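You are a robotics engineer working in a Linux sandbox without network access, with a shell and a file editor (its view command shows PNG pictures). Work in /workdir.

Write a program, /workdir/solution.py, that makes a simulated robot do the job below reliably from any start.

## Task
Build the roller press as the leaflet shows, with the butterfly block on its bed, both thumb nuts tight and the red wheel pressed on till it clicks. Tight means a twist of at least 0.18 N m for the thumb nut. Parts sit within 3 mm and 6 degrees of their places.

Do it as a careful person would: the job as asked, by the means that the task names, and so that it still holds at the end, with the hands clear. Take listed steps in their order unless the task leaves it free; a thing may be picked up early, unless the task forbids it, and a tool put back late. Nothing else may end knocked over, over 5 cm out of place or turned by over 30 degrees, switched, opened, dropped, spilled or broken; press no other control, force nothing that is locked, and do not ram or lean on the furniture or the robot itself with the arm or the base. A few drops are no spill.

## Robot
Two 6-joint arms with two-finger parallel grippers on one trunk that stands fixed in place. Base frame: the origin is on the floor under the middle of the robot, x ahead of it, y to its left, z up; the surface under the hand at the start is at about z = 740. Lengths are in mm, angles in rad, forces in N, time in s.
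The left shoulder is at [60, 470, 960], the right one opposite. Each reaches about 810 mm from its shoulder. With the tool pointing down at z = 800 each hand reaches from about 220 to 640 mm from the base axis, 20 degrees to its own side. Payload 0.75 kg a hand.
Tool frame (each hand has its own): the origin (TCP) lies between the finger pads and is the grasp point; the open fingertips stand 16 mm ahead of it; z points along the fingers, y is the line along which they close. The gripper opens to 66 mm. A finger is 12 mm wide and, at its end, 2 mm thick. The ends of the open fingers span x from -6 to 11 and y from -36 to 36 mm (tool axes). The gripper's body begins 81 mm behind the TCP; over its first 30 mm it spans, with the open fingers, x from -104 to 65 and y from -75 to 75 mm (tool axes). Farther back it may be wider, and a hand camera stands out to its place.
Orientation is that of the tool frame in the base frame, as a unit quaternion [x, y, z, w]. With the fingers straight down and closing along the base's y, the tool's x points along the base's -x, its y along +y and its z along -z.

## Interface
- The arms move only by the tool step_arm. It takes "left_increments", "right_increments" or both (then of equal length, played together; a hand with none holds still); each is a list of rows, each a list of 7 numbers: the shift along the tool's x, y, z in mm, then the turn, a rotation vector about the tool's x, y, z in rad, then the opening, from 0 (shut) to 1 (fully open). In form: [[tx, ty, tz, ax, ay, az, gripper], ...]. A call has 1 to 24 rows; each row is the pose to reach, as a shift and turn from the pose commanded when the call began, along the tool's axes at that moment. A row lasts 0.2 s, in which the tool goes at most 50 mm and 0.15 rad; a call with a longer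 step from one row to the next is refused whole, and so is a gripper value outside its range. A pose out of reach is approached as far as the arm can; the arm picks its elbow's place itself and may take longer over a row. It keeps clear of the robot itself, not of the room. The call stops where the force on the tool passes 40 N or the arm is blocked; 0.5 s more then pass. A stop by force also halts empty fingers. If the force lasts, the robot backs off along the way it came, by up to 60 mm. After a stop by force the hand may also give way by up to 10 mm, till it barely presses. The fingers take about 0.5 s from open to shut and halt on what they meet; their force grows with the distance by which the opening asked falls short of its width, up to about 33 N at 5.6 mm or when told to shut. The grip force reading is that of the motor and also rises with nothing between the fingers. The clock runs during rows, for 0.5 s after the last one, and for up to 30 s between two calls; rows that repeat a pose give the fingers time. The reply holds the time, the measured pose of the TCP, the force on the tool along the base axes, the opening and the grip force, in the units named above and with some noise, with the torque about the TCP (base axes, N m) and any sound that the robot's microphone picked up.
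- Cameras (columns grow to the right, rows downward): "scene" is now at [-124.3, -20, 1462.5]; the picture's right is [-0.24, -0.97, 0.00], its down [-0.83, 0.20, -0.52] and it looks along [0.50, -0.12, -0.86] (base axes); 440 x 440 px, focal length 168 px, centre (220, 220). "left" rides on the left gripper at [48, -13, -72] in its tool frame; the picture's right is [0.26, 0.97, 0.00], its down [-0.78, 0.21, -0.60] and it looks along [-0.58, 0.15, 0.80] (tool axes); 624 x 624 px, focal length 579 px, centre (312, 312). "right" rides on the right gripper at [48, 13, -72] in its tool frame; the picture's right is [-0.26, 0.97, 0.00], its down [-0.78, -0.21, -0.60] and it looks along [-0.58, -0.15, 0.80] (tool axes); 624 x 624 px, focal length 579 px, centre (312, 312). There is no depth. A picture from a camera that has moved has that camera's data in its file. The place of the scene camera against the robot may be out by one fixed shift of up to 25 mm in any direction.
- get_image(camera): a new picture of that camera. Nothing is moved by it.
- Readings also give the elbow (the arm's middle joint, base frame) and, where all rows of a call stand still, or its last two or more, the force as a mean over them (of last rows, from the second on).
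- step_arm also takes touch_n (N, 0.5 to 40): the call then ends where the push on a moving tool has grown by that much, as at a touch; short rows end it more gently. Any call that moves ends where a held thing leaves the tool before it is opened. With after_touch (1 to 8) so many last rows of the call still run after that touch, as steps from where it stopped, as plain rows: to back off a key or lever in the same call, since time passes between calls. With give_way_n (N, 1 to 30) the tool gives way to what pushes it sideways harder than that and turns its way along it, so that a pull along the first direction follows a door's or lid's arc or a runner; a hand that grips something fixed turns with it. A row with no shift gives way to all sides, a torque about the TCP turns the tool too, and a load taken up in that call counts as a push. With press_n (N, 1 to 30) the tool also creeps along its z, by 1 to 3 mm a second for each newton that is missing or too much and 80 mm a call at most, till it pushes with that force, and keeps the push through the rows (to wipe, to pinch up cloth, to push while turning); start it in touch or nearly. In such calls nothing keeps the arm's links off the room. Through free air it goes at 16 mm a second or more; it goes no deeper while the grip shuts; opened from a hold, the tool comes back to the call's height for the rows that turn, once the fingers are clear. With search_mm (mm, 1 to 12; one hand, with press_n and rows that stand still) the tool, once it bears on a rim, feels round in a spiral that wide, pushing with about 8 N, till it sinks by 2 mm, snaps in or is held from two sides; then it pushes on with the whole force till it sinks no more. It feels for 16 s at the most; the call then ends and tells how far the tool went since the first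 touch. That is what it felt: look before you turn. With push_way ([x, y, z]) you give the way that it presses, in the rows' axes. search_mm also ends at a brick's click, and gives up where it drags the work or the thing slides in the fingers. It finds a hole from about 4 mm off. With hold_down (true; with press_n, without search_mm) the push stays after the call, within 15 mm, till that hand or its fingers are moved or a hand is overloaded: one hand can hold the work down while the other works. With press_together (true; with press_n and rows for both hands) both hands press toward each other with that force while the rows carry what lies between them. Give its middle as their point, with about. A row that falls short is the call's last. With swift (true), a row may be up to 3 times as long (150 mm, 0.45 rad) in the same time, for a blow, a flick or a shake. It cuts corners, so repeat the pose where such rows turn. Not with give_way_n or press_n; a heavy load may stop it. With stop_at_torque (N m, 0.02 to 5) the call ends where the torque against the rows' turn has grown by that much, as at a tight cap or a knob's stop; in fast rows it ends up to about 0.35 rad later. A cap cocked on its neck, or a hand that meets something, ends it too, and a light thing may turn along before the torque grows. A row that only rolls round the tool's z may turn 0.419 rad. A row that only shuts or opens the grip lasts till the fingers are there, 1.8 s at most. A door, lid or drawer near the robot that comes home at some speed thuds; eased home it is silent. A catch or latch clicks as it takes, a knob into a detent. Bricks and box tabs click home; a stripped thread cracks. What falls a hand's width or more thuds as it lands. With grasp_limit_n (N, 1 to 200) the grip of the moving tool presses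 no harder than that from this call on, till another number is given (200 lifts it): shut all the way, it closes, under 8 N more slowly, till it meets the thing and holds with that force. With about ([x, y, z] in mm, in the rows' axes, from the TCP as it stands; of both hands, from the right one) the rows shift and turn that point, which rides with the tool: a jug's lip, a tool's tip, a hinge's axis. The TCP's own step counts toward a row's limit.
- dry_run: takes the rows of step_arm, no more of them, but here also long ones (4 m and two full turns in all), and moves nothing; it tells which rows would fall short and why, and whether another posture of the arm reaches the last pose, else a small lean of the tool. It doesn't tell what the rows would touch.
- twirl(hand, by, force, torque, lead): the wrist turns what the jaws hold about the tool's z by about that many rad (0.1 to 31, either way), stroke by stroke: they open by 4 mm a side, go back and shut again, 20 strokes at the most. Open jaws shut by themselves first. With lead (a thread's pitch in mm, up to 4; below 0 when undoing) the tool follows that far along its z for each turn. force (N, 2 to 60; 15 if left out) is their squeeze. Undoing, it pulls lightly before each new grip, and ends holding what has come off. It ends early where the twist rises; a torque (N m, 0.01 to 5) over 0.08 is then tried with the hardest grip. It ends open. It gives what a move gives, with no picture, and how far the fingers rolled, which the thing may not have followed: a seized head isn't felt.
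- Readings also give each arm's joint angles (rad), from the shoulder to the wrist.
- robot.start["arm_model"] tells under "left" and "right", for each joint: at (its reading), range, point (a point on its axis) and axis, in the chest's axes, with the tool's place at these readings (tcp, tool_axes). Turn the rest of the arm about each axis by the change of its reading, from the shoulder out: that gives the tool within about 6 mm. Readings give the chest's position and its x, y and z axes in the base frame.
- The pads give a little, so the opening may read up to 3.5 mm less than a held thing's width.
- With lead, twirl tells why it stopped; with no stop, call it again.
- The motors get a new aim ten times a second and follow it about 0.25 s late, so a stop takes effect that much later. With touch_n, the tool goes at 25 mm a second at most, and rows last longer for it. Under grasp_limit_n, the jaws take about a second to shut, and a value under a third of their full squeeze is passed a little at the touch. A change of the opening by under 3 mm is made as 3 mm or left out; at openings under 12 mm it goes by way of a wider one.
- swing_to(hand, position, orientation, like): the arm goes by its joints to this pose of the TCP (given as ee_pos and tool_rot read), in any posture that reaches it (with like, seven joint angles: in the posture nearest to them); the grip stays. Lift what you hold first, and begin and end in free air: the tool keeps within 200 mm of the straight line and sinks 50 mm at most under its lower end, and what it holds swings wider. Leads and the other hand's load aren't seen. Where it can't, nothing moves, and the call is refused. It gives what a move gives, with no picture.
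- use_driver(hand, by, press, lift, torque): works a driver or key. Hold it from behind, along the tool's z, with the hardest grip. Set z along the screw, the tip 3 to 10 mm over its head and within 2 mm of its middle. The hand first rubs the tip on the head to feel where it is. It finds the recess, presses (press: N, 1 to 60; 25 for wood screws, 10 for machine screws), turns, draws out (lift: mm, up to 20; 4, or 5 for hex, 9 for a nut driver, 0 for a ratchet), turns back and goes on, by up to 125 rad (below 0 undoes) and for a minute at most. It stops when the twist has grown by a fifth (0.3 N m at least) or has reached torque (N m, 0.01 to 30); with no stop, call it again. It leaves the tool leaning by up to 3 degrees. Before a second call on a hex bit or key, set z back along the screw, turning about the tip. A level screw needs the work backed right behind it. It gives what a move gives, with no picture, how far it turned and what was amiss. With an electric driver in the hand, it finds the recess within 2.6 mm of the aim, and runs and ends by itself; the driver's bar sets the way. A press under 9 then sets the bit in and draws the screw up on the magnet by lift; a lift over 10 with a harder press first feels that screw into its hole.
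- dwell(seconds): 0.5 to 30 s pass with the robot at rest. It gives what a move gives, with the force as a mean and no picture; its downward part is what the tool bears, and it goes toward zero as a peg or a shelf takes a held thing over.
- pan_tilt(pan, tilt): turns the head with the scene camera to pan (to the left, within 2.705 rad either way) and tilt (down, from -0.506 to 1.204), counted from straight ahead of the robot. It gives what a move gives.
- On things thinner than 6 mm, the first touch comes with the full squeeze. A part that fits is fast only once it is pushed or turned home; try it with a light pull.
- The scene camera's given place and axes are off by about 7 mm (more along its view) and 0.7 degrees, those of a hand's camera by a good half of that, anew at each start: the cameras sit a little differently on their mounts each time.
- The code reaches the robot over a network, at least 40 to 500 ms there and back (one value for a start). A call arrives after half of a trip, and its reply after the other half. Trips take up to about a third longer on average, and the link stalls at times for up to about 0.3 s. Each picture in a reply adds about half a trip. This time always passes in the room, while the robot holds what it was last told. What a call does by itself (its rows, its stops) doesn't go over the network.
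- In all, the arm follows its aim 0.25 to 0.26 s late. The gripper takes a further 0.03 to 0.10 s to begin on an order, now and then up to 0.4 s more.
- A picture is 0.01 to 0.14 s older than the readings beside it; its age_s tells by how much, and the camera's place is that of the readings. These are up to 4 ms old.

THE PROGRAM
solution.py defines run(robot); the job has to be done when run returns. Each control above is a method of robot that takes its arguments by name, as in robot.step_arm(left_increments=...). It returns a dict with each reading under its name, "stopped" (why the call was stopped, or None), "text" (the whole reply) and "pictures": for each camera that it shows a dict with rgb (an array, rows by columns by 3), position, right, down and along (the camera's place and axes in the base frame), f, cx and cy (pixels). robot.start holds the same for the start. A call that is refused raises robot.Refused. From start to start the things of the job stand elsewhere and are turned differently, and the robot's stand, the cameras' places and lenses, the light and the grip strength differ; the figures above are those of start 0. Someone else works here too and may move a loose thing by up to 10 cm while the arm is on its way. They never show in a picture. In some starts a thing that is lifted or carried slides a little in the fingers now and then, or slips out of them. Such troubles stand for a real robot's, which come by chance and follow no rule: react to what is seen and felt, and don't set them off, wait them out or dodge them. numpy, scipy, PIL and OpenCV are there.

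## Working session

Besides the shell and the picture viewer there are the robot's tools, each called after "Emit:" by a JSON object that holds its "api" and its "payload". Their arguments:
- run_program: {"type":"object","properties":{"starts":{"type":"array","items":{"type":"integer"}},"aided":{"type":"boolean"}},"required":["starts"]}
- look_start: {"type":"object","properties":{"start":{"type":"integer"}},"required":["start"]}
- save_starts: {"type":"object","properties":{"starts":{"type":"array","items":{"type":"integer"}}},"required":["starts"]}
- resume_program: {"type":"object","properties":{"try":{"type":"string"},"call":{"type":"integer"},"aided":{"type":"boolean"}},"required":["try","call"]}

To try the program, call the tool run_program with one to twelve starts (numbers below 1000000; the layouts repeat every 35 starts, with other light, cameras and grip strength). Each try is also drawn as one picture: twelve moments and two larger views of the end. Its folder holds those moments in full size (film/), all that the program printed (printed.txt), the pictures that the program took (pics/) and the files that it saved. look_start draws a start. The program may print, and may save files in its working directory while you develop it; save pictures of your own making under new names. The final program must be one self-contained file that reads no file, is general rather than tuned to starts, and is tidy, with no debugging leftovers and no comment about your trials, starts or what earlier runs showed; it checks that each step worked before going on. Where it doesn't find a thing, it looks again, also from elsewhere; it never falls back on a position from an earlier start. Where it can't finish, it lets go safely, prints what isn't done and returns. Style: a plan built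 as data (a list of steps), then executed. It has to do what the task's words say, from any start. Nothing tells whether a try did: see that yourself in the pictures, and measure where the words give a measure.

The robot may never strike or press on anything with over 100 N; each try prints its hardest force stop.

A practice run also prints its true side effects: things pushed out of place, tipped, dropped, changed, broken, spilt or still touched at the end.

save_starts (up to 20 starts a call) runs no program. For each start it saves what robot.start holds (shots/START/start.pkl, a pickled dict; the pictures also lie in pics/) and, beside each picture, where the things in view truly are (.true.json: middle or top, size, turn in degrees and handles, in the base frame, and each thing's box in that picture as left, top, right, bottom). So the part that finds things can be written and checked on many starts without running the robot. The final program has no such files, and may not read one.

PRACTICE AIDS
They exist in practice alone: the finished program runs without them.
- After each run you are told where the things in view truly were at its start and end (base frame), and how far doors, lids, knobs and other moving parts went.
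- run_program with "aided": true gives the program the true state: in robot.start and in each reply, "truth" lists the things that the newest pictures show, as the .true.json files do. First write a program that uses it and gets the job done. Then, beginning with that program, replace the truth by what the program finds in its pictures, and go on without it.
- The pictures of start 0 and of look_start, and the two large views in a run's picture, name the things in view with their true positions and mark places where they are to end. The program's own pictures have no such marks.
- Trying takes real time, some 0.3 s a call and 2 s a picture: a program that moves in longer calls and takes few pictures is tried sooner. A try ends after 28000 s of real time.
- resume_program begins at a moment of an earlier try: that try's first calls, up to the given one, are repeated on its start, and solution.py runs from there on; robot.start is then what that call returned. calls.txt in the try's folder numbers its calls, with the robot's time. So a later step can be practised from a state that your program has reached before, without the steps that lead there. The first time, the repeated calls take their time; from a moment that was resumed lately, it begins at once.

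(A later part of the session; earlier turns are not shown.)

```bash
cd /workdir/dev && cat arm.py layout.py x_spy.py x_try.py x_dev.py
```

```text
from belief import *

LINKS = ((2, (0, 0, 0)), (1, (0, 0, 0)), (1, (59.54, 0, 300)), (2, (0, 0, 300)), (1, (0, 0, 0)), (2, (0, 0, 199.8)))
LOWEST = np.array([-2.95, -1.75, 0.1, -2.95, 0.2, -2.95])
HIGHEST = np.array([2.95, 1.2, 3.0, 2.95, 2.15, 2.95])
STIFFNESS = np.array([68, 240, 210, 70, 35, 8])
NIMBLE = np.array([0.15, 0, 0.05, 1, 1, 0])
OPEN = 66.0
DOWN = np.diag([-1.0, 1.0, -1.0])
PAD = pose((4.2, 0, 10))


def chain(q):
    """The frames of the six joints, seen from the shoulder; the last is the tool's."""
    frames = [np.eye(4)]
    for (axis, at), angle in zip(LINKS, np.moveaxis(q, -1, 0)):
        frames.append(frames[-1] @ hinge(axis, angle, at))
    return frames[1:]


def unchain(T):
    """The joints for tool poses seen from the shoulder; nan where they are out of reach."""
    (side, _, upper), lower, hand = LINKS[2][1], LINKS[3][1][2], LINKS[5][1][2]
    x, y, z = np.moveaxis(T[..., :3, 3] - hand * T[..., :3, 2], -1, 0)
    span, crank = np.hypot(side, upper), np.arctan2(side, upper)
    cosine = (x * x + y * y + z * z - span ** 2 - lower ** 2) / (2 * span * lower)
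    bend = np.arccos(np.where(abs(cosine) < 0.995, cosine, np.nan))
    waist = np.arctan2(y, x)
    rise = np.arctan2(np.hypot(x, y), z) - np.arctan2(lower * np.sin(bend), span + lower * np.cos(bend))
    M = hinge(1, -rise - bend) @ hinge(2, -waist) @ T
    return np.stack([waist, rise - crank, bend + crank, np.arctan2(M[..., 1, 2], M[..., 0, 2]),
                     np.arccos(np.clip(M[..., 2, 2], -1, 1)), np.arctan2(M[..., 2, 1], -M[..., 2, 0])], axis=-1)


def weight_torque(q):
    """About how hard the arm's weight turns each joint, in N m."""
    f = np.stack(chain(q), axis=-3)
    at, axes = f[..., :3, 3], f[..., np.arange(6), :3, [axis for axis, _ in LINKS]]
    axes = np.moveaxis(axes, 0, -2)
    elbow, wrist, hand = at[..., 2:3, :], at[..., 3:4, :], at[..., 5:, :] - 120 * f[..., 5:, :3, 2]
    joint = np.arange(6)[:, None]
    lever = 0.8 * (elbow / 2 - at) * (joint < 2) + 0.8 * ((elbow + wrist) / 2 - at) * (joint < 3) + 0.9 * (hand - at)
    return 0.00981 * (lever[..., 0] * axes[..., 1] - lever[..., 1] * axes[..., 0])


def frame_of(picture):
    axes = np.c_[picture["right"], picture["down"], picture["along"]]
    return pose(picture["position"], Rotation.from_matrix(axes).as_matrix())


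class Arm:
    """One arm: its readings, what the pictures have taught about it, and its motors' aim."""

    def __init__(self, name, belief, start):
        self.name, self.belief = name, belief
        self.signs = np.where(np.array([1, 0, 0, 1, 0, 1]) & (name == "left"), -1, 1)
        self.shoulder = pose(np.round(np.add(start["chest position"], start["arm_model"][name]["point"][1])))
        self.mount = belief.add(self.shoulder, spread(2, 0.3))
        self.offsets = belief.add(np.zeros(6), np.radians([1.6] * 6))
        self.sag = belief.add(np.zeros(6), [0, 0.001, 0.002, 0.004, 0.004, 0])
        self.slack = belief.add(np.eye(4), self.SLACK)
        self.q = None
        self.read(start)
        lens = inv(self.shoulder @ chain(self.q)[-1]) @ frame_of(start["pictures"][name])
        self.lens = belief.add(lens, spread(4, 0.45))
        self.aim, self.way = self.q.copy(), np.zeros(6)
        self.opening, self.adrift = OPEN, True

    SLACK = spread(0.35, 0.08)

    def read(self, reply):
        """Joint angles from all that a reply tells: the places are finer than the angles."""
        q = np.delete(reply[self.name + "_joint angles"], 2) * self.signs
        f = [self.shoulder @ frame for frame in chain(q)]
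        J = self._screws(f)
        rows = [np.eye(6) / 0.0006]
        errors = [np.zeros(6)]
        for key, link, moving in (("_ee_pos", 5, 6), ("_elbow", 2, 2)):
            rows.append((adjoint(pose(-f[link][:3, 3])) @ J)[:3] * (np.arange(6) < moving) / 0.12)
            errors.append((reply[self.name + key] - f[link][:3, 3]) / 0.12)
        q = q + np.linalg.lstsq(np.vstack(rows), np.hstack(errors), rcond=None)[0]
        if self.q is not None:
            keep = np.exp(-0.05 - np.linalg.norm(q - self.q) / 0.6)
            self.belief.loosen(self.slack, self.SLACK * np.sqrt(1 - keep ** 2), keep)
            self.slack.value = twist(untwist(self.slack.value) * keep)
        self.q = q
        self.width = reply[self.name + "_gripper_width"]
        self.force = np.array(reply[self.name + "_ft_force"])
        self.twist = reply[self.name + "_torque"] @ f[5][:3, 2]

    @staticmethod
    def _screws(frames):
        return np.array([adjoint(frame)[:, 3 + axis] for frame, (axis, _) in zip(frames, LINKS)]).T

    def frames(self, q):
        """Where the joints truly are at these readings."""
        true = q + self.offsets.value + self.sag.value * weight_torque(q)
        return [self.mount.value @ frame for frame in chain(true)]

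    def tool(self, q=None):
        return self.frames(self.q if q is None else q)[-1] @ self.slack.value

    def camera(self, q=None):
        return self.tool(q) @ self.lens.value

    def joints(self, T, rough=False):
        """The readings at which the tool truly has these poses; nan where it cannot."""
        q = unchain(inv(self.mount.value) @ T @ inv(self.slack.value)) - self.offsets.value
        if not rough:
            q = q - self.sag.value * weight_torque(q - self.sag.value * weight_torque(q))
        return np.where(((q > LOWEST) & (q < HIGHEST)).all(-1, keepdims=True), q, np.nan)

    def pose(self):
        return self.tool()

    def doubt(self, q=None):
        """How the tool moves with each unknown."""
        q = self.q if q is None else q
        J = np.zeros((6, len(self.belief.cov)))
        J[:, self.mount.at] = adjoint(self.mount.value)
        J[:, self.offsets.at] = self._screws(self.frames(q))
        J[:, self.sag.at] = J[:, self.offsets.at] * weight_torque(q)
        J[:, self.slack.at] = adjoint(self.tool(q))
        return J

    def camera_doubt(self, q):
        J = self.doubt(q)
        J[:, self.lens.at] = adjoint(self.camera(q))
        return J

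    def lead(self, q, way):
        """How far the aim must lie beyond the readings for each joint to creep this way."""
        load = weight_torque(q)
        friction = np.array([2.6, 2.4 + 1.48 * abs(load[1]), 6.3, 1.7, 2.8, 2.5])
        return (way * friction - load * (0, 2.63, 2.13, 12.7, 6.1, 0)) / 1000

    def lag(self):
        """How far the joints are held back by something else than their friction."""
        slack = self.aim - self.q
        return slack - slack.clip(*np.sort([self.lead(self.q, way * np.ones(6)) for way in (-1, 1)], axis=0))

    def aims(self, path, load=0):
        """The aims that bring the readings along a path of joint angles, despite friction and a load."""
        last, aim, way, aims = self.q, self.aim, self.way, []
        for q in path:
            moves = abs(q - last) > 0.0002
            way = np.where(moves, np.sign(q - last), way)
            aim = np.where(moves, q + self.lead(q, way) + load, aim)
            last = np.where(moves, q, last)
            aims.append(aim)
        return aims, way

    def levers(self, q, point):
        """How a point of the tool moves with each joint."""
        return (adjoint(pose(-apply(self.tool(q), point))) @ self._screws(self.frames(q)))[:3]

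    def pressing(self, q, force, rub=1):
        """The aim with which the pads, held back at these readings, press with a force, on top of a share of the friction."""
        give = force @ self.levers(q, PAD[:3, 3]) / 1000 / STIFFNESS
        return q + give + self.lead(q, rub * np.clip(give / 0.004, -1, 1))

    def at_ease(self):
        """The aim that pulls the joints neither way, so that they do not creep."""
        return self.q + self.lead(self.q, 0)

    def swerve(self, q, point, by, way):
        """The turns of the light joints that shift a point of the tool across a way."""
        across = np.eye(3) - np.outer(way, way)
        return NIMBLE * np.linalg.lstsq(across @ self.levers(q, point) * NIMBLE, across @ by, rcond=1e-6)[0]

    def arrive(self, aims, report):
        """Notes the aim after some rows. If one of them fell short, the aim is left that far before it."""
        self.aim = aims[-1]
        short = re.search(self.name + r" hand out of reach.*?\(row (\d+).*?by ([\d.]+) mm and ([\d.]+) rad", report)
        if short:
            row, mm, rad = map(float, short.groups())
            goal = min(aims[int(row) - 1], aims[-1], key=lambda aim: abs(aim - self.q).sum())
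            left = untwist(inv(chain(goal)[-1]) @ chain(self.at_ease())[-1])
            share = (mm + 290 * rad) / (np.linalg.norm(left[:3]) + 290 * np.linalg.norm(left[3:]) + 1e-9)
            self.aim, self.adrift = goal + (self.at_ease() - goal) * min(share, 1), True

    def rows(self, aims, opening):
        start = inv(chain(self.aim)[-1])
        return [[*map(float, untwist(start @ chain(aim)[-1])), opening / OPEN] for aim in aims]


class Head:
    """The scene camera, which is left as it stands."""

    name, q = "scene", None

    def __init__(self, belief, start):
        self.belief = belief
        self.lens = belief.add(frame_of(start["pictures"]["scene"]), spread(15, 0.8))

    def camera(self, q=None):
        return self.lens.value

    def camera_doubt(self, q):
        J = np.zeros((6, len(self.belief.cov)))
        J[:, self.lens.at] = adjoint(self.lens.value)
        return J


def paced(path, speed):
    """Cuts a path of joint angles into rows that set off and arrive softly; speed is in mm a row."""
    path = np.array(path)
    fine = np.vstack([np.linspace(a, b, 12, endpoint=False) for a, b in zip(path, path[1:])] + [path[-1:]])
    T = chain(fine)[-1]
    shift = np.linalg.norm(np.diff(T[:, :3, 3], axis=0), axis=1)
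    turn = Rotation.from_matrix(T[:-1, :3, :3].transpose(0, 2, 1) @ T[1:, :3, :3]).magnitude()
    run = np.r_[0, np.cumsum(np.maximum(shift, turn * 290) + 1e-9)]
    steps, room = [], run[-1]
    while room > 0:
        steps.append(min(speed, 1.5 + 0.9 * (run[-1] - room), 8 + room / 2))
        room -= steps[-1]
    at = np.cumsum(steps[::-1]) * run[-1] / sum(steps)
    return np.array([np.interp(at, run, column) for column in fine.T]).T
from reach import *

LIFT = 22.0


def detour_cost(kind):
    """What it counts that a thing is put down on its way; big things find room less readily."""
    return 7 + kind.shape.radius / 7


def pick_berth(world, thing, *gone):
    if thing.carrier in world.arms:
        return Hold(thing)
    sunk = max(TABLE - apply(thing.pose(), thing.shape.corners)[:, 2].min(), 0)
    return Berth(thing.kind, shifted(thing.pose(), (0, 0, sunk)), UP, LIFT, room_in(world, thing, *gone), 10)


def berth_in_press(kind, T, way, travel, room):
    return {NUT: Thread, WHEEL: Shaft}.get(kind, Berth)(kind, T, way, travel, room, 7)


def place_berth(step, frame, room):
    way, short = frame[:3, :3] @ step.way, step.short + 1
    return berth_in_press(step.kind, shifted(frame @ step.place, way * short), way, step.travel + HOVER - short, room)


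def site_costs(world, base, steps, pressing, sites):
    """How much trouble the arms would have with the steps to come, for each pose of the base. The pressing ones must be in reach."""
    built, gone, costs = [(BASE.shape, np.eye(4)), (SLAB, pose((0, 0, -base.pose()[2, 3])))], [base], 0
    for step in steps:
        if step.thing is None or step.thing.carrier is None:
            place = place_berth(step, np.eye(4), Room(built))
            loose = [thing for thing in world.of(step.kind) if thing.carrier is None and thing not in gone]
            things = sorted(loose, key=lambda thing: thing.middle()[0])[:1]
            detour = place.costs_in(world.arms, sites, (0, 0)) + detour_cost(step.kind)
            direct = [place.costs_in(world.arms, sites, pick_berth(world, thing, *gone).costs(world.arms)) for thing in things]
            costs += np.min([detour, *direct], axis=0, initial=90 if step in pressing else 35)
            gone += things
        built.append((step.kind.shape, step.place))
    return costs


def choose_site(world, base, steps, pressing, price):
    """The pose near the table's front edge at which the base is built on best; None if that saves less than a price."""
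    here, (x, y) = base.pose(), world.middle()
    ys, yaws = np.arange(-45, 96, 10) + y, np.add.outer((90, 270), np.arange(-27, 28, 9)).ravel()
    sites = np.array([pose((x, b, here[2, 3]), rot("z", yaw)) for b in ys for yaw in yaws])
    flush = np.array([x + world.overhang(site) for site in sites])
    sites[:, 0, 3] = np.maximum(flush - np.clip((flush - 350) / 4, 2, 16), 305)
    nudged = [shifted(here, (4, side, 0)) for side in (-5, 5)]
    costs, stay = np.split(site_costs(world, base, steps, pressing, np.vstack([sites, nudged])), [-2])
    costs = uniform_filter(costs.reshape(len(ys), 2, -1), (3, 1, 3), mode="nearest").ravel()
    costs += 8 * sites[:, 0, 0] ** 2 + np.degrees(np.arccos((sites[:, :3, 0] @ here[:3, 0]).clip(-1, 1))) / 25
    stay = stay.mean() + 4 * max(world.overhang(here) - 20, 0) + 100 * (abs(here[0, 0]) > 0.55)
    others = [thing for thing in world.real() if thing is not base and thing.carrier is None]
    boards = Room([(thing.shape, thing.pose()) for thing in others])
    parts = Room([(thing.shape, thing.pose()) for thing in others if thing.kind is not BOARD])
    for k in np.argsort(costs)[:np.sum(costs + price < stay + 8 * here[0, 0] ** 2)]:
        if boards.gap([(BASE.shape, sites[k])], 8) >= 8 and parts.gap([(BASE.shape, sites[k])], 25) >= 25:
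            return sites[k]
    return None


def drag_ways(world, here, site):
    """Ways for the base to a site, each as poses close together and how far these are from the site.

    The base is turned about its middle, at one point of its way; that twists the grip least."""
    (x, y), turn = world.middle(), (yaw_of(site) - yaw_of(here) + 180) % 360 - 180
    start, end = here[:2, 3], site[:2, 3]
    for pivot in [start, end, *itertools.product((start[0], end[0] + 30, max(end[0] - 30, x - 103)), y + np.array([-15, 15, 45]))]:
        marks = np.array([(*start, 0), (*pivot, 0), (*pivot, turn), (*end, turn)]) * (1, 1, 1.5)
        run = np.r_[0, np.cumsum(np.linalg.norm(np.diff(marks, axis=0), axis=1))]
        marks = np.array([np.interp(np.linspace(0, run[-1], int(run[-1] / 14) + 2), run, column) for column in marks.T]).T
        stops = [pose((a, b, here[2, 3]), rot("z", yaw_of(here) + c / 1.5)) for a, b, c in marks]
        yield np.array(stops), np.linalg.norm(marks - marks[-1], axis=1)


def plan_drag(world, base, site):
    """The arm, berth, option and poses with which the base is best dragged toward a site; None if it gets no nearer."""
    here, choices = base.pose(), []
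    berth = Berth(BASE, here, UP, 0, room_in(world, base), 6)
    grips = {arm: berth.strains(arm) + [grasp.cost for grasp, _ in berth.options] for arm in world.arms}
    loose = [(thing.shape, thing.pose()) for thing in world.real() if thing is not base and thing.carrier is None]
    others = Room([(ROBOT_PLATE, np.eye(4)), *loose])
    need, jut = 0.8 * others.gap([(BASE.shape, here)], 8), max(world.overhang(here), world.overhang(site), 11) + 2
    for stops, left in drag_ways(world, here, site):
        clear = np.array([world.overhang(T) < jut and others.gap([(BASE.shape, T)], need) >= need for T in stops])
        tools = stops[:, None] @ inv(here) @ berth.tools
        for arm in world.arms:
            q = arm.joints(tools)
            steady = abs(np.diff(q, axis=0, prepend=q[:1])).max(2) < 0.6
            goes = np.cumprod((strain(q) < 6) & off_robot(shifted(tools, (-8, 0, 0))) & steady & clear[:, None], axis=0)
            for k, last in enumerate(np.where(goes, left[:, None], np.inf).argmin(0)):
                if grips[arm][k] < np.inf and left[last] < 0.8 * left[0]:
                    cost = grips[arm][k] + berth.tightness(k) + strain(q[:last + 1, k]).mean() + last / 12 + left[last] / 4
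                    choices.append((cost, (arm, berth, k, stops[1:last + 1])))
    return cheapest(choices)[1]


def free_spots(world, thing, T):
    """Frames between the arms, on the table or on a board, in which a thing of the pose T lies clear of the others."""
    edge, yaws = world.middle()[0] - 200, np.radians(range(0, 1 if thing.kind is NUT else 360, 20))
    frames = np.vstack([hinge(2, yaws, (x, y, TABLE)) for x in np.arange(max(edge + 25, 240), 560, 20) for y in range(-260, 261, 20)])
    corners = apply(T, thing.shape.corners)[:, :2]
    sides = [np.linspace(low, high, int((high - low) / 20) + 2) for low, high in zip(corners.min(0), corners.max(0))]
    feet = np.array([(x, y, 0, 1) for x, y in itertools.product(*sides)]) @ frames.transpose(0, 2, 1)
    clear = (feet[..., 0] > edge + 3).all(1)
    others = [apply(other.pose(), other.shape.corners) for other in world.real() if other is not thing and other.kind is not BOARD]
    for corners in others + world.stands:
        outline = ConvexHull(corners[:, :2]).equations
        clear[clear] = (feet[clear][..., [0, 1, 3]] @ outline.T).max(2).min(1) > 18
    for board in world.of(BOARD):
        outside = (abs(feet @ inv(board.pose())[:2].T) - board.shape.high[:2]).max(2)
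        clear &= (outside.max(1) < -5) | (outside.min(1) > 6)
        frames[outside.max(1) < 0, 2, 3] += board.shape.high[2]
    return frames[clear]


def resting(kind, lie, lift=0, sort=Berth):
    """The berth of a kind that lies in a given way on a bare top, or so many mm above it, with its middle over the origin."""
    corners = kind.shape.corners @ lie.T
    T = pose(-(lie @ kind.shape.middle) * (1, 1, 0) - (0, 0, corners[:, 2].min() - lift), lie)
    return sort(kind, T, UP, LIFT, Room([(SLAB, pose((0, 0, -TABLE)))]), 10)


def relay(world, thing, pick, spot, *onward):
    """The cost of a detour by way of a spot on the table, from which the thing can go on to the berths given, and its first carry."""
    frames, room, best = free_spots(world, thing, spot.T), room_in(world, thing), (np.inf, None)
    if len(frames):
        costs = sum(spot.serving(berth.grasps).costs_in(world.arms, frames, berth.costs(world.arms)) for berth in (pick, *onward))
        for attempt in range(45):
            k = costs.argmin()
            if costs[k] >= best[0] - 0.5 or best[1] and attempt > 12:
                break
            real = Berth(thing.kind, frames[k] @ spot.T, UP, LIFT, room, 10)
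            carries = [Carry(thing, pick, real, world.arms), *(Carry(thing, real, place, world.arms) for place in onward)]
            best = cheapest([best, (sum(carry.cost for carry in carries), carries[0])])
            costs += 3 * (np.linalg.norm((frames - frames[k])[:, :3] / (1, 1, 1, 40), axis=(1, 2)) < 1)
            costs[k] = np.inf
    return best


def cheapest(choices):
    return min([(np.inf, None), *choices], key=lambda choice: choice[0])


def next_carry(world, things, place):
    """The carry with which one of the things is best begun on its way to a place; None if there is none."""
    kind, direct = place.kind, [Carry(thing, pick_berth(world, thing), place, world.arms) for thing in things]
    best = cheapest((carry.cost, carry) for carry in direct)
    if best[0] > detour_cost(kind):
        cost, carry = cheapest(relay(world, carry.thing, carry.pick, resting(kind, UPRIGHT), place) for carry in direct)
        best = cheapest([best, (cost + detour_cost(kind) - 3, carry)])
    if best[1] is None:
        standing = resting(kind, UPRIGHT, sort=Anywhere)
        best = cheapest(relay(world, carry.thing, carry.pick, resting(kind, lie), standing) for carry in direct for lie in kind.lies)
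    if best[1] is None and things[0].carrier is None:
        best = cheapest(relay(world, carry.thing, carry.pick.serving(snatches(carry.thing) or carry.pick.grasps),
                              resting(kind, carry.thing.pose()[:3, :3], 2)) for carry in direct)
    return best[1]


def lay_down(world, thing):
    """The carry that puts a held thing down somewhere, in any way; None if there is none."""
    carries = (cheapest(relay(world, thing, Hold(thing), resting(thing.kind, lie, lift)) for lie in thing.kind.lies)[1]
               for lift in (0, 5, 11))
    return next(filter(None, carries), None)
def f1(v): return ' '.join(f'{x:.1f}' for x in np.ravel(v))
def cur():
    return getattr(JOB, 'step', None)
def rel(t):
    st = cur()
    if st is not None and st.thing is t and np.linalg.norm((JOB.target(st) - t.pose())[:3, 3]) < 110: return 'off ' + f1(six(inv(JOB.target(st)) @ t.pose()))
    return f1(six(t.pose()))
def _watch(self, eye, *things):
    picture = self.look(eye); fits = []
    for t in things:
        fits.append(self.world.match(picture, t))
    overlay(self.world, picture, f'o{SPY.n:04d}', list(things))
    say('  see', eye.name[0], ' | '.join(f'{t.kind.name[:5]} ' + (f'e{f.edges*100:.0f} p{f.paint*100:.0f} s{f.share*100:.0f} u{f.surprise:.0f}' if f else 'none') for t, f in zip(things, fits)), rel(things[-1]))
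    if SPY.truth:
        with open('truth.txt', 'a') as f: print(SPY.n, [(t['name'], t['centre'], t.get('yaw'), t.get('tilt')) for t in SPY.truth], file=f)
    return fits
Hands.watch = _watch
spy_on(World, 'review', after=lambda w, r, p: overlay(w, p, f'o{SPY.n:04d}'))
def _exam(w, f, p, t):
    if sys._getframe(2).f_code.co_name != 'review':
        overlay(w, p, f'o{SPY.n:04d}', [t]); say('  exam', t.kind.name, f'e{f.edges*100:.0f} p{f.paint*100:.0f} s{f.share*100:.0f} u{f.surprise:.0f}' if f else 'none', rel(t))
spy_on(World, 'examine', after=_exam)
spy_on(World, 'forget', before=lambda w, t: say('FORGET', t.kind.name, f1(t.middle())))
spy_on(World, 'fit_slid', after=lambda w, r, p, t, f: r and say('  SLID', f'{f.quality:.2f}->{r.quality:.2f}'))
spy_on(World, 'fit_shoved', after=lambda w, r, p, t, f: r and t.credit > 1 and say('  SHOVED', t.kind.name, f'{f.quality:.2f}->{r.quality:.2f}'))
def state(a): return f'{[rel(t) for t in JOB.held(a)]} F {f1(a.force)} w {a.width}'
spy_on(Hands, 'release', before=lambda s, a, *r: say('release', state(a)))
spy_on(Body, 'advance', after=lambda b, r, a, p, t, *x, **k: say('   adv', state(a) if JOB.held(a) else f1(t - apply(a.tool(), p))))
spy_on(Job, 'site_base', after=lambda s, r, p: (say('SITED', f1(six(s.base.pose()))), checkpoint('sited')))
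spy_on(Job, 'drag_base', before=lambda s, a, b, k, T: say('DRAG', f1(six(s.base.pose())), 'to', f1(six(T[-1])), len(T)))
spy_on(Scout, 'survey', after=lambda s, r: say('SURVEY', [(k.name, len(s.loose(k, .4))) for k in (*PARTS, BOARD) if len(s.loose(k, .4)) != k.count]))
def _sent(b, r, aims, **k):
    with open('motors.txt', 'a') as f:
        for a in aims: print(SPY.n, int(a.name == 'left'), *a.q, *a.aim, *a.way, *b.reply[a.name + '_ft_force'], *b.reply[a.name + '_torque'], a.width, file=f)
spy_on(Body, 'send', after=_sent)
def _trouble(self, *a): say('TROUBLE', *a); Exception.__init__(self, *a)
Trouble.__init__ = _trouble
START = int((re.findall(r'start(\d+)', os.getcwd()) or [0])[-1])

def lean(T): return round(np.degrees(np.arccos(-T[2, 2])))
spy_on(Hands, 'clasp', before=lambda s, a, t, b, k: say('take', a.name, t.kind.name, 'lean', lean(b.tools[k]), 'w', b.options[k][0].width, f1(six(t.pose()))), after=lambda s, r, a, t, b, k: say('  took', a.width, f1(six(inv(a.tool()) @ t.pose() @ r))))
spy_on(Job, 'bring', after=lambda s, r, st, out, *a, **k: say(f'   bring {out}', state(st.thing.carrier)))
spy_on(Job, 'attend', after=lambda s, r, st, out, *x: say('  attend eyes', len(s.eyes), 'q', f1(st.thing.carrier.q)))
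spy_on(Job, 'enter', after=lambda s, r, st, a: say('  ENTERED' if r else '  not in', st.kind.name, f1(a)))
spy_on(World, 'retrieve', after=lambda w, r, p, b: say('RETRIEVE', r and round(r.edges, 2), f1(six(b.pose()))))
def tool_off(a): return f1(six(inv(JOB.target(cur())) @ a.tool() @ PAD))
spy_on(Body, 'orbit', after=lambda b, r, a, x, p, w: say(f'    roll {x:.2f} q {a.q[5]:.3f} tw {a.twist:.3f} w {a.width} F', f1(a.force), '|', tool_off(a)))
spy_on(Job, 'wind_on', after=lambda s, r, st, a, t, n: say(f'  stroke {np.mean(t[-2:]):.3f} of {n}'))
spy_on(Job, 'tamp', before=lambda s, st: say('TAMP'))
spy_on(Job, 'reclaim', after=lambda s, r, st: say('RECLAIM', st.thing in s.world.things))
spy_on(World, 'trace', after=lambda w, r, p, t, x: say('TRACE', rel(t)))
def _strive(b, r, aims):
    if len(aims) > 1 and cur() is not None and cur().kind is WHEEL: say('   push', *[f'{a.name[0]} F {f1(a.force @ JOB.base.pose()[:3, :3])} at {tool_off(a)} w {a.width}' for a in aims])
spy_on(Body, 'strive', after=_strive)
def _fit(s, st): s.step = st; say('STEP', s.steps.index(st), st.kind.name)
spy_on(Job, 'fit', before=_fit, after=lambda s, r, st: (say('DONE', st.kind.name, rel(st.thing)), checkpoint(st.kind.name)))
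spy_on(Job, 'behold', after=lambda s, r, st: say('BEHOLD', r, len(s.eyes), round(st.seen, 2)))
for name in ('screw', 'press_on'): spy_on(Job, name, before=lambda s, st: checkpoint('before ' + st.ending))
START = int((re.findall(r'start(\d+)', os.getcwd()) or [0])[-1])
LIMIT = 3400
def run(robot):
    S = begin(robot, Job)
    plan = plan_for(S)
    try:
        S.at = getattr(S, 'at', -1) + 0
        for S.at in range(max(S.at, 0), len(plan)):
            if SPY.clock > LIMIT or not S.persist(*plan[S.at][1:], tries=7): say('GIVE UP'); break
        else: S.at += 1
        S.persist(S.stand_clear, tries=2)
    except Exception: say(traceback.format_exc()); print(traceback.format_exc()[-300:])
    print('left:', len(plan) - S.at, plan[S.at][0] if S.at < len(plan) else '')
import os, re, sys, time, pickle, io, base64, zlib, traceback
from PIL import Image
np.set_printoptions(precision=2, suppress=True, linewidth=200)
cv2.setNumThreads(1)
G_ = globals()
def _names():
    out = {}
    for k, v in list(G_.items()):
        if isinstance(v, (Kind, Solid)) or (isinstance(v, type) and v.__module__ == Kind.__module__): out[id(v)] = k
        if isinstance(v, Kind): out[id(v.shape)] = k + '.shape'
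    return out
def dumps(obj, robot):
    N = _names(); N[id(robot)] = 'ROBOT'; f = io.BytesIO(); p = pickle.Pickler(f)
    p.persistent_id = lambda o: N.get(id(o))
    class P(pickle.Pickler):
        def persistent_id(self, o): return N.get(id(o))
    P(f).dump(obj); return f.getvalue()
def loads(b, robot):
    class U(pickle.Unpickler):
        def persistent_load(self, k): return robot if k == 'ROBOT' else eval(k, G_)
    S = U(io.BytesIO(b)).load()
    S.world.__dict__.setdefault('fallen', set()); Thing.perch = 0
    return S
class Spy:
    """Counts calls and logs them."""
    def __init__(self, robot, n=0):
        self.r, self.n, self.start, self.Refused, self.truth, self.clock = robot, n, robot.start, robot.Refused, robot.start.get('truth'), 0
        self.f, self.seen = open('log.txt', 'w'), set()
    def log(self, *a): print(f'[{self.n} {self.clock:.0f}]', *a, file=self.f, flush=True)
    def __getattr__(self, name):
        def call(**k):
            self.n += 1
            r = getattr(self.r, name)(**k)
            self.clock = r.get('clock', self.clock)
            if name == 'get_image': self.truth = r.get('truth')
            odd = [l for l in r['text'].split('\n') if l.strip() and not l.startswith(('left_', 'right_', 'chest', 'head', 'clock')) and 'joints allow' not in l]
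            if name != 'get_image' and (r.get('stopped') or [l for l in odd if re.sub(r'[-\d.]+', '', l) not in self.seen or re.search('click|thud|crack|reach|left the', l)] or name == 'twirl'):
                self.log(name, {a: b for a, b in k.items() if name == 'twirl'}, 'STOP:' + str(r['stopped']) if r.get('stopped') else '', '|'.join(odd))
                self.seen |= {re.sub(r'[-\d.]+', '', l) for l in odd}
            return r
        return call
def overlay(w, pic, name, things=None):
    im = cv2.resize(pic.rgb, None, fx=1.5, fy=1.5, interpolation=cv2.INTER_CUBIC)
    for t in things or [t for t in w.real() if t.kind is not BOARD]:
        u = pic.edge_lines(t.shape, inv(pic.pose()) @ t.pose(), w.blockers(pic, t), 400)[0]
        for p in (u + .5) * 1.5 - .5: cv2.circle(im, tuple((p * 16).astype(int)), 12, (255, 0, 255), -1, cv2.LINE_AA, 4)
    Image.fromarray(im if pic.eye.name == 'scene' else im[::-1, ::-1]).save(name + '.jpg', quality=88)
def say(*a): SPY.log(*a)
def ypr(T): return Rotation.from_matrix(T[:3, :3]).as_euler('xyz', True)
def six(T): return np.r_[T[:3, 3], ypr(T)].round(1)
def spy_on(cls, name, after=None, before=None):
    f = getattr(cls, name)
    def g(self, *a, **k):
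        if before: before(self, *a, **k)
        r = f(self, *a, **k)
        if after: after(self, r, *a, **k)
        return r
    setattr(cls, name, g)
def begin(robot, make):
    global SPY, JOB
    if 'STATE' in G_:
        SPY = Spy(robot, STATE_N); JOB = loads(open(STATE, 'rb').read(), SPY)
    else:
        SPY = Spy(robot); JOB = make(SPY)
    return JOB
def checkpoint(tag):
    open(f'cp_{SPY.n}.pkl', 'wb').write(dumps(JOB, SPY)); say('CHECKPOINT', tag, f'cpu {time.process_time():.0f}')
```

```bash
cd /workdir/dev && cat reach.py
```

```text
from world import *

SLAB = Solid([box(-400, 1400, -1200, 1200, TABLE - 200, TABLE)], 2000)
SHELF = Solid([box(0, 500, 0, 600, -100, 310)], 25)
SWEEP = Solid([prism(circle(115, n=12), 2, -160, -75)], 25)
HAND_OUTLINE = np.insert(np.vstack([*finger_pieces(), *palm_pieces(-1, 1)]), 3, 1, axis=1)
BACK_OFF = 45.0
HOVER = 14.0
STROKE = 2.8


class Room:
    """A set of obstacles, and the tool poses among them that have led to trouble."""

    def __init__(self, obstacles, snags=()):
        self.snags = snags
        self.obstacles = [(solid, T, inv(T)) for solid, T in obstacles]
        self.backs = np.array([back for _, _, back in self.obstacles])
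        self.low, self.high = np.array([(solid.low, solid.high) for solid, _ in obstacles]).transpose(1, 0, 2)

    def gap(self, movers, limit):
        """How near the movers come to an obstacle, or limit if that is less."""
        for solid, T in movers:
            middle = (self.backs @ T @ np.append(solid.middle, 1))[:, :3]
            apart = np.linalg.norm(middle - middle.clip(self.low, self.high), axis=1) - solid.radius
            for k in np.flatnonzero(apart < limit):
                other, _, back = self.obstacles[k]
                M = back @ T
                limit = other.nearest(apply(M, solid.probes), limit)
                limit = solid.nearest(apply(inv(M), other.probes), limit)
                if limit <= 0:
                    return 0.0
        return limit


def obstacles(world, *but):
    """The table, the robot's own plate, the shelf to the left of the table, and the things."""
    furniture = [(SLAB, np.eye(4)), (ROBOT_PLATE, np.eye(4)), (SHELF, pose((*world.middle() + (35, 465), TABLE)))]
    return furniture + [(thing.shape, thing.pose()) for thing in world.real() if thing not in but]


def room_in(world, *but, also=()):
    return Room(obstacles(world, *but) + list(also), world.snags)


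def strain(q):
    """How awkward postures are: stretched out, near a joint's end, or out of reach (inf)."""
    stretched = np.maximum(0.95 - q[..., 2], 0) / 0.25
    cramped = np.maximum(0.25 - np.minimum(q - LOWEST, HIGHEST - q), 0) / 0.12
    straight = np.maximum(0.62 - q[..., 2], 0) / 0.07
    return np.where(q[..., 2] > 0.42, stretched ** 2 + straight ** 2 + (cramped ** 2).sum(-1), np.inf)


def off_robot(tools):
    """Whether a hand in these poses keeps off the robot's own plate."""
    x, z = np.moveaxis(tools[..., [0, 2], :] @ HAND_OUTLINE.T, -2, 0)
    return ((x > ROBOT_PLATE.high[0]) | (z > ROBOT_PLATE.high[2])).all(-1)


class Grasp:
    """Where the tool is in a thing's frame while it holds it. The fingers may shut to another width by some leeway."""

    def __init__(self, T, width, cost=0.0, leeway=0.0):
        self.T, self.width, self.cost, self.leeway = T, width, cost, leeway

    def fits(self, kind):
        """Whether nothing but the pads touch the thing."""
        itself = Room([(kind.shape, np.eye(4))])
        return all(itself.gap(hand_solids(self.T @ pose((0, 0, -back)), self.width + 6), 2) >= 2 for back in (0, 15, 30, 45))


@functools.cache
def grasps(kind):
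    """The grasps of a kind by its faces."""
    leans, found = range(-40, 41, 20) if kind is NUT else range(-140, 141, 10) if kind.notched else range(-70, 71, 10), []
    for (across, width, point, cost), flip, lean in itertools.product(kind.pinches, (0, 180), leans):
        dip = 5 * (abs(np.sin(np.radians(lean))) + np.cos(np.radians(lean)) - 1)
        R = rot("z", 90 * (1 - across) + flip) @ DOWN @ rot("y", lean)
        found.append(Grasp(pose(np.add(point, (0, 0, dip)), R) @ inv(PAD), width, cost + (lean / 35) ** 2))
    return [grasp for grasp in found if grasp.fits(kind)]


def snatches(thing):
    """Grasps from above on whatever the fingers meet, for a thing that lies so that none by its faces will do."""
    T, found = thing.pose(), []
    for yaw, lean, slant, up in itertools.product(range(0, 360, 15), (-30, 0, 30), (-15, 0, 15), (0, 4)):
        R = rot("z", yaw_of(T) + yaw) @ DOWN @ rot("y", lean) @ rot("x", slant)
        width = 2 * abs((apply(T, thing.shape.corners) - thing.middle()) @ R[:, 1]).max()
        cost = width / 5 + up / 3 + (lean / 35) ** 2 + (slant / 15) ** 2
        found.append(Grasp(inv(T) @ pose(thing.middle() + (0, 0, up), R) @ inv(PAD), width, cost, 10))
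    return [grasp for grasp in found if grasp.width < OPEN - 6 and grasp.fits(thing.kind)]


def pokes(kind):
    """The poses in which shut fingers touch the middle of a kind's top."""
    top = (0, 0, kind.shape.high[2] + 5)
    return [Grasp(pose(top, rot("z", yaw) @ DOWN @ rot("y", lean)) @ inv(PAD), 0, abs(lean) / 15)
            for yaw in range(0, 180, 30) for lean in (-30, -15, 0, 15, 30)]


class Berth:
    """A place at which a thing is taken up or put down, with the ways in which a hand can do so.

    The thing moves along way over the length of travel; the open hand moves along its fingers."""

    def __init__(self, kind, T, way, travel, room, spare, only=None):
        self.kind, self.T, self.room, self.spare, self.grasps = kind, T, room, spare, only or grasps(kind)
        self.way, self.travel = np.array(way, float), travel
        self.options = [(grasp, T @ twin @ grasp.T) for grasp in self.grasps for twin in kind.twins]
        self.index = np.repeat(np.arange(len(self.grasps)), len(kind.twins))
        self.tools = np.array([tool for _, tool in self.options])
        self.stations = np.stack([self.tools @ pose((0, 0, -BACK_OFF)), self.tools, shifted(self.tools, self.way * travel)], 1)
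        self.crowding = np.where(self.tools[:, 2, 2] < -0.25, np.nan, np.inf)
        self.chosen, self.shunned = {}, np.zeros(len(self.options))
        for snag in room.snags:
            self.shunned += 3 * (np.linalg.norm((self.tools - snag)[:, :3] / (0.6, 0.6, 0.6, 40), axis=(1, 2)) < 1)

    def serving(self, only):
        """The same berth for these grasps."""
        return self if only is self.grasps else type(self)(self.kind, self.T, self.way, self.travel, self.room, self.spare, only)

    def twin(self, k):
        return self.kind.twins[k % len(self.kind.twins)]

    def opening(self, k):
        return min(self.options[k][0].width + self.spare, OPEN)

    def tightness(self, k):
        """The cost of the hand's coming close to other things with option k."""
        if np.isnan(self.crowding[k]):
            grasp, tool = self.options[k]
            sweep = [(tool @ pose((0, 0, -back)), self.opening(k)) for back in np.linspace(0, BACK_OFF, 4)]
            sweep += [(shifted(tool, self.way * up), grasp.width) for up in np.arange(self.travel, 0, -15)]
            gap = 6.0
            for T, opening in sweep:
                gap = gap and self.room.gap(hand_solids(T, opening), gap)
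            self.crowding[k] = ((6 - gap) / 3) ** 2 if gap > 0.9 else np.inf
        return self.crowding[k]

    def strains(self, arm, frames=np.eye(4), wanted=True):
        """The arm's strain for each option that is wanted, with the berth put into each of the frames."""
        live = np.flatnonzero((self.crowding != np.inf) & wanted)
        tools = frames[..., None, None, :, :] @ self.stations[live]
        q = arm.joints(tools, rough=True)
        costs = np.full(frames.shape[:-2] + (len(self.options),), np.inf)
        steady = (abs(q - q[..., 1:2, :]).max((-1, -2)) < 1) & off_robot(tools[..., 1:, :, :]).all(-1)
        costs[..., live] = np.where(steady, self.effort(q, live) + self.shunned[live], np.inf)
        return costs

    def effort(self, q, live):
        return strain(q) @ (0.2, 0.4, 0.4)

    def best(self, arm):
        """For each grasp, the cheapest option and its cost."""
        if arm not in self.chosen:
            costs = self.strains(arm).reshape(-1, len(self.kind.twins))
            for g, row in enumerate(costs):
                least = np.inf
                for k in np.argsort(row):
                    row[k] = row[k] + self.tightness(g * len(row) + k) if row[k] < least - 0.3 else np.inf
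                    least = min(least, row[k])
            self.chosen[arm] = np.arange(len(costs)) * costs.shape[1] + costs.argmin(1), costs.min(1)
        return self.chosen[arm]

    def costs_in(self, arms, frames, given):
        """The least cost in each of the frames, over the arms and over the grasps that have a cost given."""
        costs = []
        for arm, prior in zip(arms, given):
            prior = (prior + np.array([grasp.cost for grasp in self.grasps]))[self.index]
            own = np.full(len(prior), np.inf)
            for k in np.argsort(prior):
                if prior[k] < own.min() + 4:
                    own[k] = prior[k] + self.tightness(k)
            costs.append((self.strains(arm, frames, own < own.min() + 4) + own).min(1))
        return np.min(costs, axis=0)

    def costs(self, arms):
        return [self.best(arm)[1] for arm in arms]


class Thread(Berth):
    """A nut's berth: the hand has to stand along the rod, best wound back for a long first stroke."""

    def effort(self, q, live):
        upright = self.tools[live, :3, 2] @ self.way < -0.975
        return np.where(upright, super().effort(q, live) + 0.5 * abs(q[..., 1, 5] + STROKE), np.inf)


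class Shaft(Berth):
    """The wheel's berth: the hand has to lean away from the press, where the other hand will hold it."""

    def effort(self, q, live):
        lean = -self.tools[live, :3, 2] @ self.way
        return np.where(lean > 0.26, super().effort(q, live) + 7 * np.maximum(0.6 - lean, 0), np.inf)


class Anywhere(Berth):
    """Stands in for a berth that is yet to be chosen, and so counts as within easy reach."""

    def strains(self, arm):
        return np.where(self.crowding == np.inf, np.inf, 0)


class Hold:
    """Stands in for the berth of a thing that is in a hand already: only the grasp that it is held by will do."""

    def __init__(self, thing):
        self.arm, self.grasps = thing.carrier, [Grasp(inv(thing.place.value), thing.carrier.width + 0.8)]

    def best(self, arm):
        return [0], np.array([0 if arm is self.arm else np.inf])

    def costs(self, arms):
        return [self.best(arm)[1] for arm in arms]


class Carry:
    """The easiest way for one of the arms to take a thing from one berth to another in one grip."""

    def __init__(self, thing, pick, place, arms):
        self.thing, self.pick, self.place = thing, pick, place.serving(pick.grasps)
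        costs = np.add(pick.costs(arms), self.place.costs(arms)) + [grasp.cost for grasp in pick.grasps]
        a, g = np.unravel_index(costs.argmin(), costs.shape)
        self.cost, self.arm = costs[a, g], arms[a]
        self.taking, self.putting = pick.best(self.arm)[0][g], self.place.best(self.arm)[0][g]


def movers(arm, q, held):
    """The parts of an arm that may meet something, with what it holds."""
    solids = arm_solids(arm, q)[:4]
    return solids + [(thing.shape, solids[2][1] @ thing.place.value) for thing in held]


def route(arm, goal, room, held, margin=18.0):
    """A clear way to the goal, as three paths of joint angles: up and out, across, and in. None if there is none."""

    @functools.cache
    def clear(a, b, need):
        count = int(abs(np.subtract(b, a)) @ (600, 600, 450, 200, 250, 120) / 25) + 2
        stations = np.random.default_rng(0).permutation(np.linspace(a, b, count))
        return all(room.gap(movers(arm, q, held), need) >= need for q in stations)

    def open_path(path, need):
        return all(clear(tuple(a), tuple(b), need) for a, b in zip(path, path[1:]))

    def ways_out(q):
        T, gap = arm.tool(q), room.gap(movers(arm, q, held), margin)
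        home = unit((arm.shoulder - T)[:3, 3] * (1, 1, 0))
        leans = np.array([0 * home, 0.6 * home, 0.7 * unit(T[:3, 3] * (-1, -1, 0)), -T[:3, 2] / max(-T[2, 2], 0.5) * (1, 1, 0)])
        ways = [np.array([q])]
        for first in range(len(leans)):
            way = ways[0]
            for _ in range(6):
                higher = arm.joints(np.array([shifted(arm.tool(way[-1]), 30 * (lean + UP)) for lean in np.roll(leans, -first, 0)]))
                free = (up for up in higher if abs(up - way[-1]).max() < 0.5 and open_path([way[-1], up], 0.6 * gap - 0.5))
                way = np.vstack([way, *itertools.islice(free, 1)])
                ways.append(way)
        return {way.round(3).tobytes(): way for way in ways}.values()

    legs = [(out, np.array([out[-1], *over, back[-1]]), back[::-1]) for out, back, over
            in itertools.product(ways_out(arm.q), ways_out(goal), ([], [parked(arm)]))]
    legs.sort(key=lambda paths: np.linalg.norm(np.diff(np.vstack(paths), axis=0)[:, :3], axis=1).sum())
    for need in (margin, margin / 2, margin / 4):
        for paths in legs:
            if all(clear(end, end, need) for end in map(tuple, paths[1])) and open_path(paths[1], need):
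                return [path[1:] for path in paths]
    return None


def parked(arm):
    return arm.joints(pose((290, 0.9 * arm.shoulder[1, 3], 1020), DOWN))


def views(arm, focus, bearings, slopes, distances):
    """The joints and the camera poses at which an arm's camera looks at the focus."""
    ahead = np.degrees(np.arctan2(*(focus - arm.shoulder[:3, 3])[1::-1]))
    turns = Rotation.from_euler("ZY", [(ahead + b, s) for b in bearings for s in slopes], degrees=True).as_matrix()
    cameras = np.array([pose(focus - d * R[:, 0], R[:, [1, 2, 0]]) for R in turns for d in distances])
    q = arm.joints(cameras @ inv(arm.lens.value))
    easy = strain(q) < 3
    return q[easy], cameras[easy]
```

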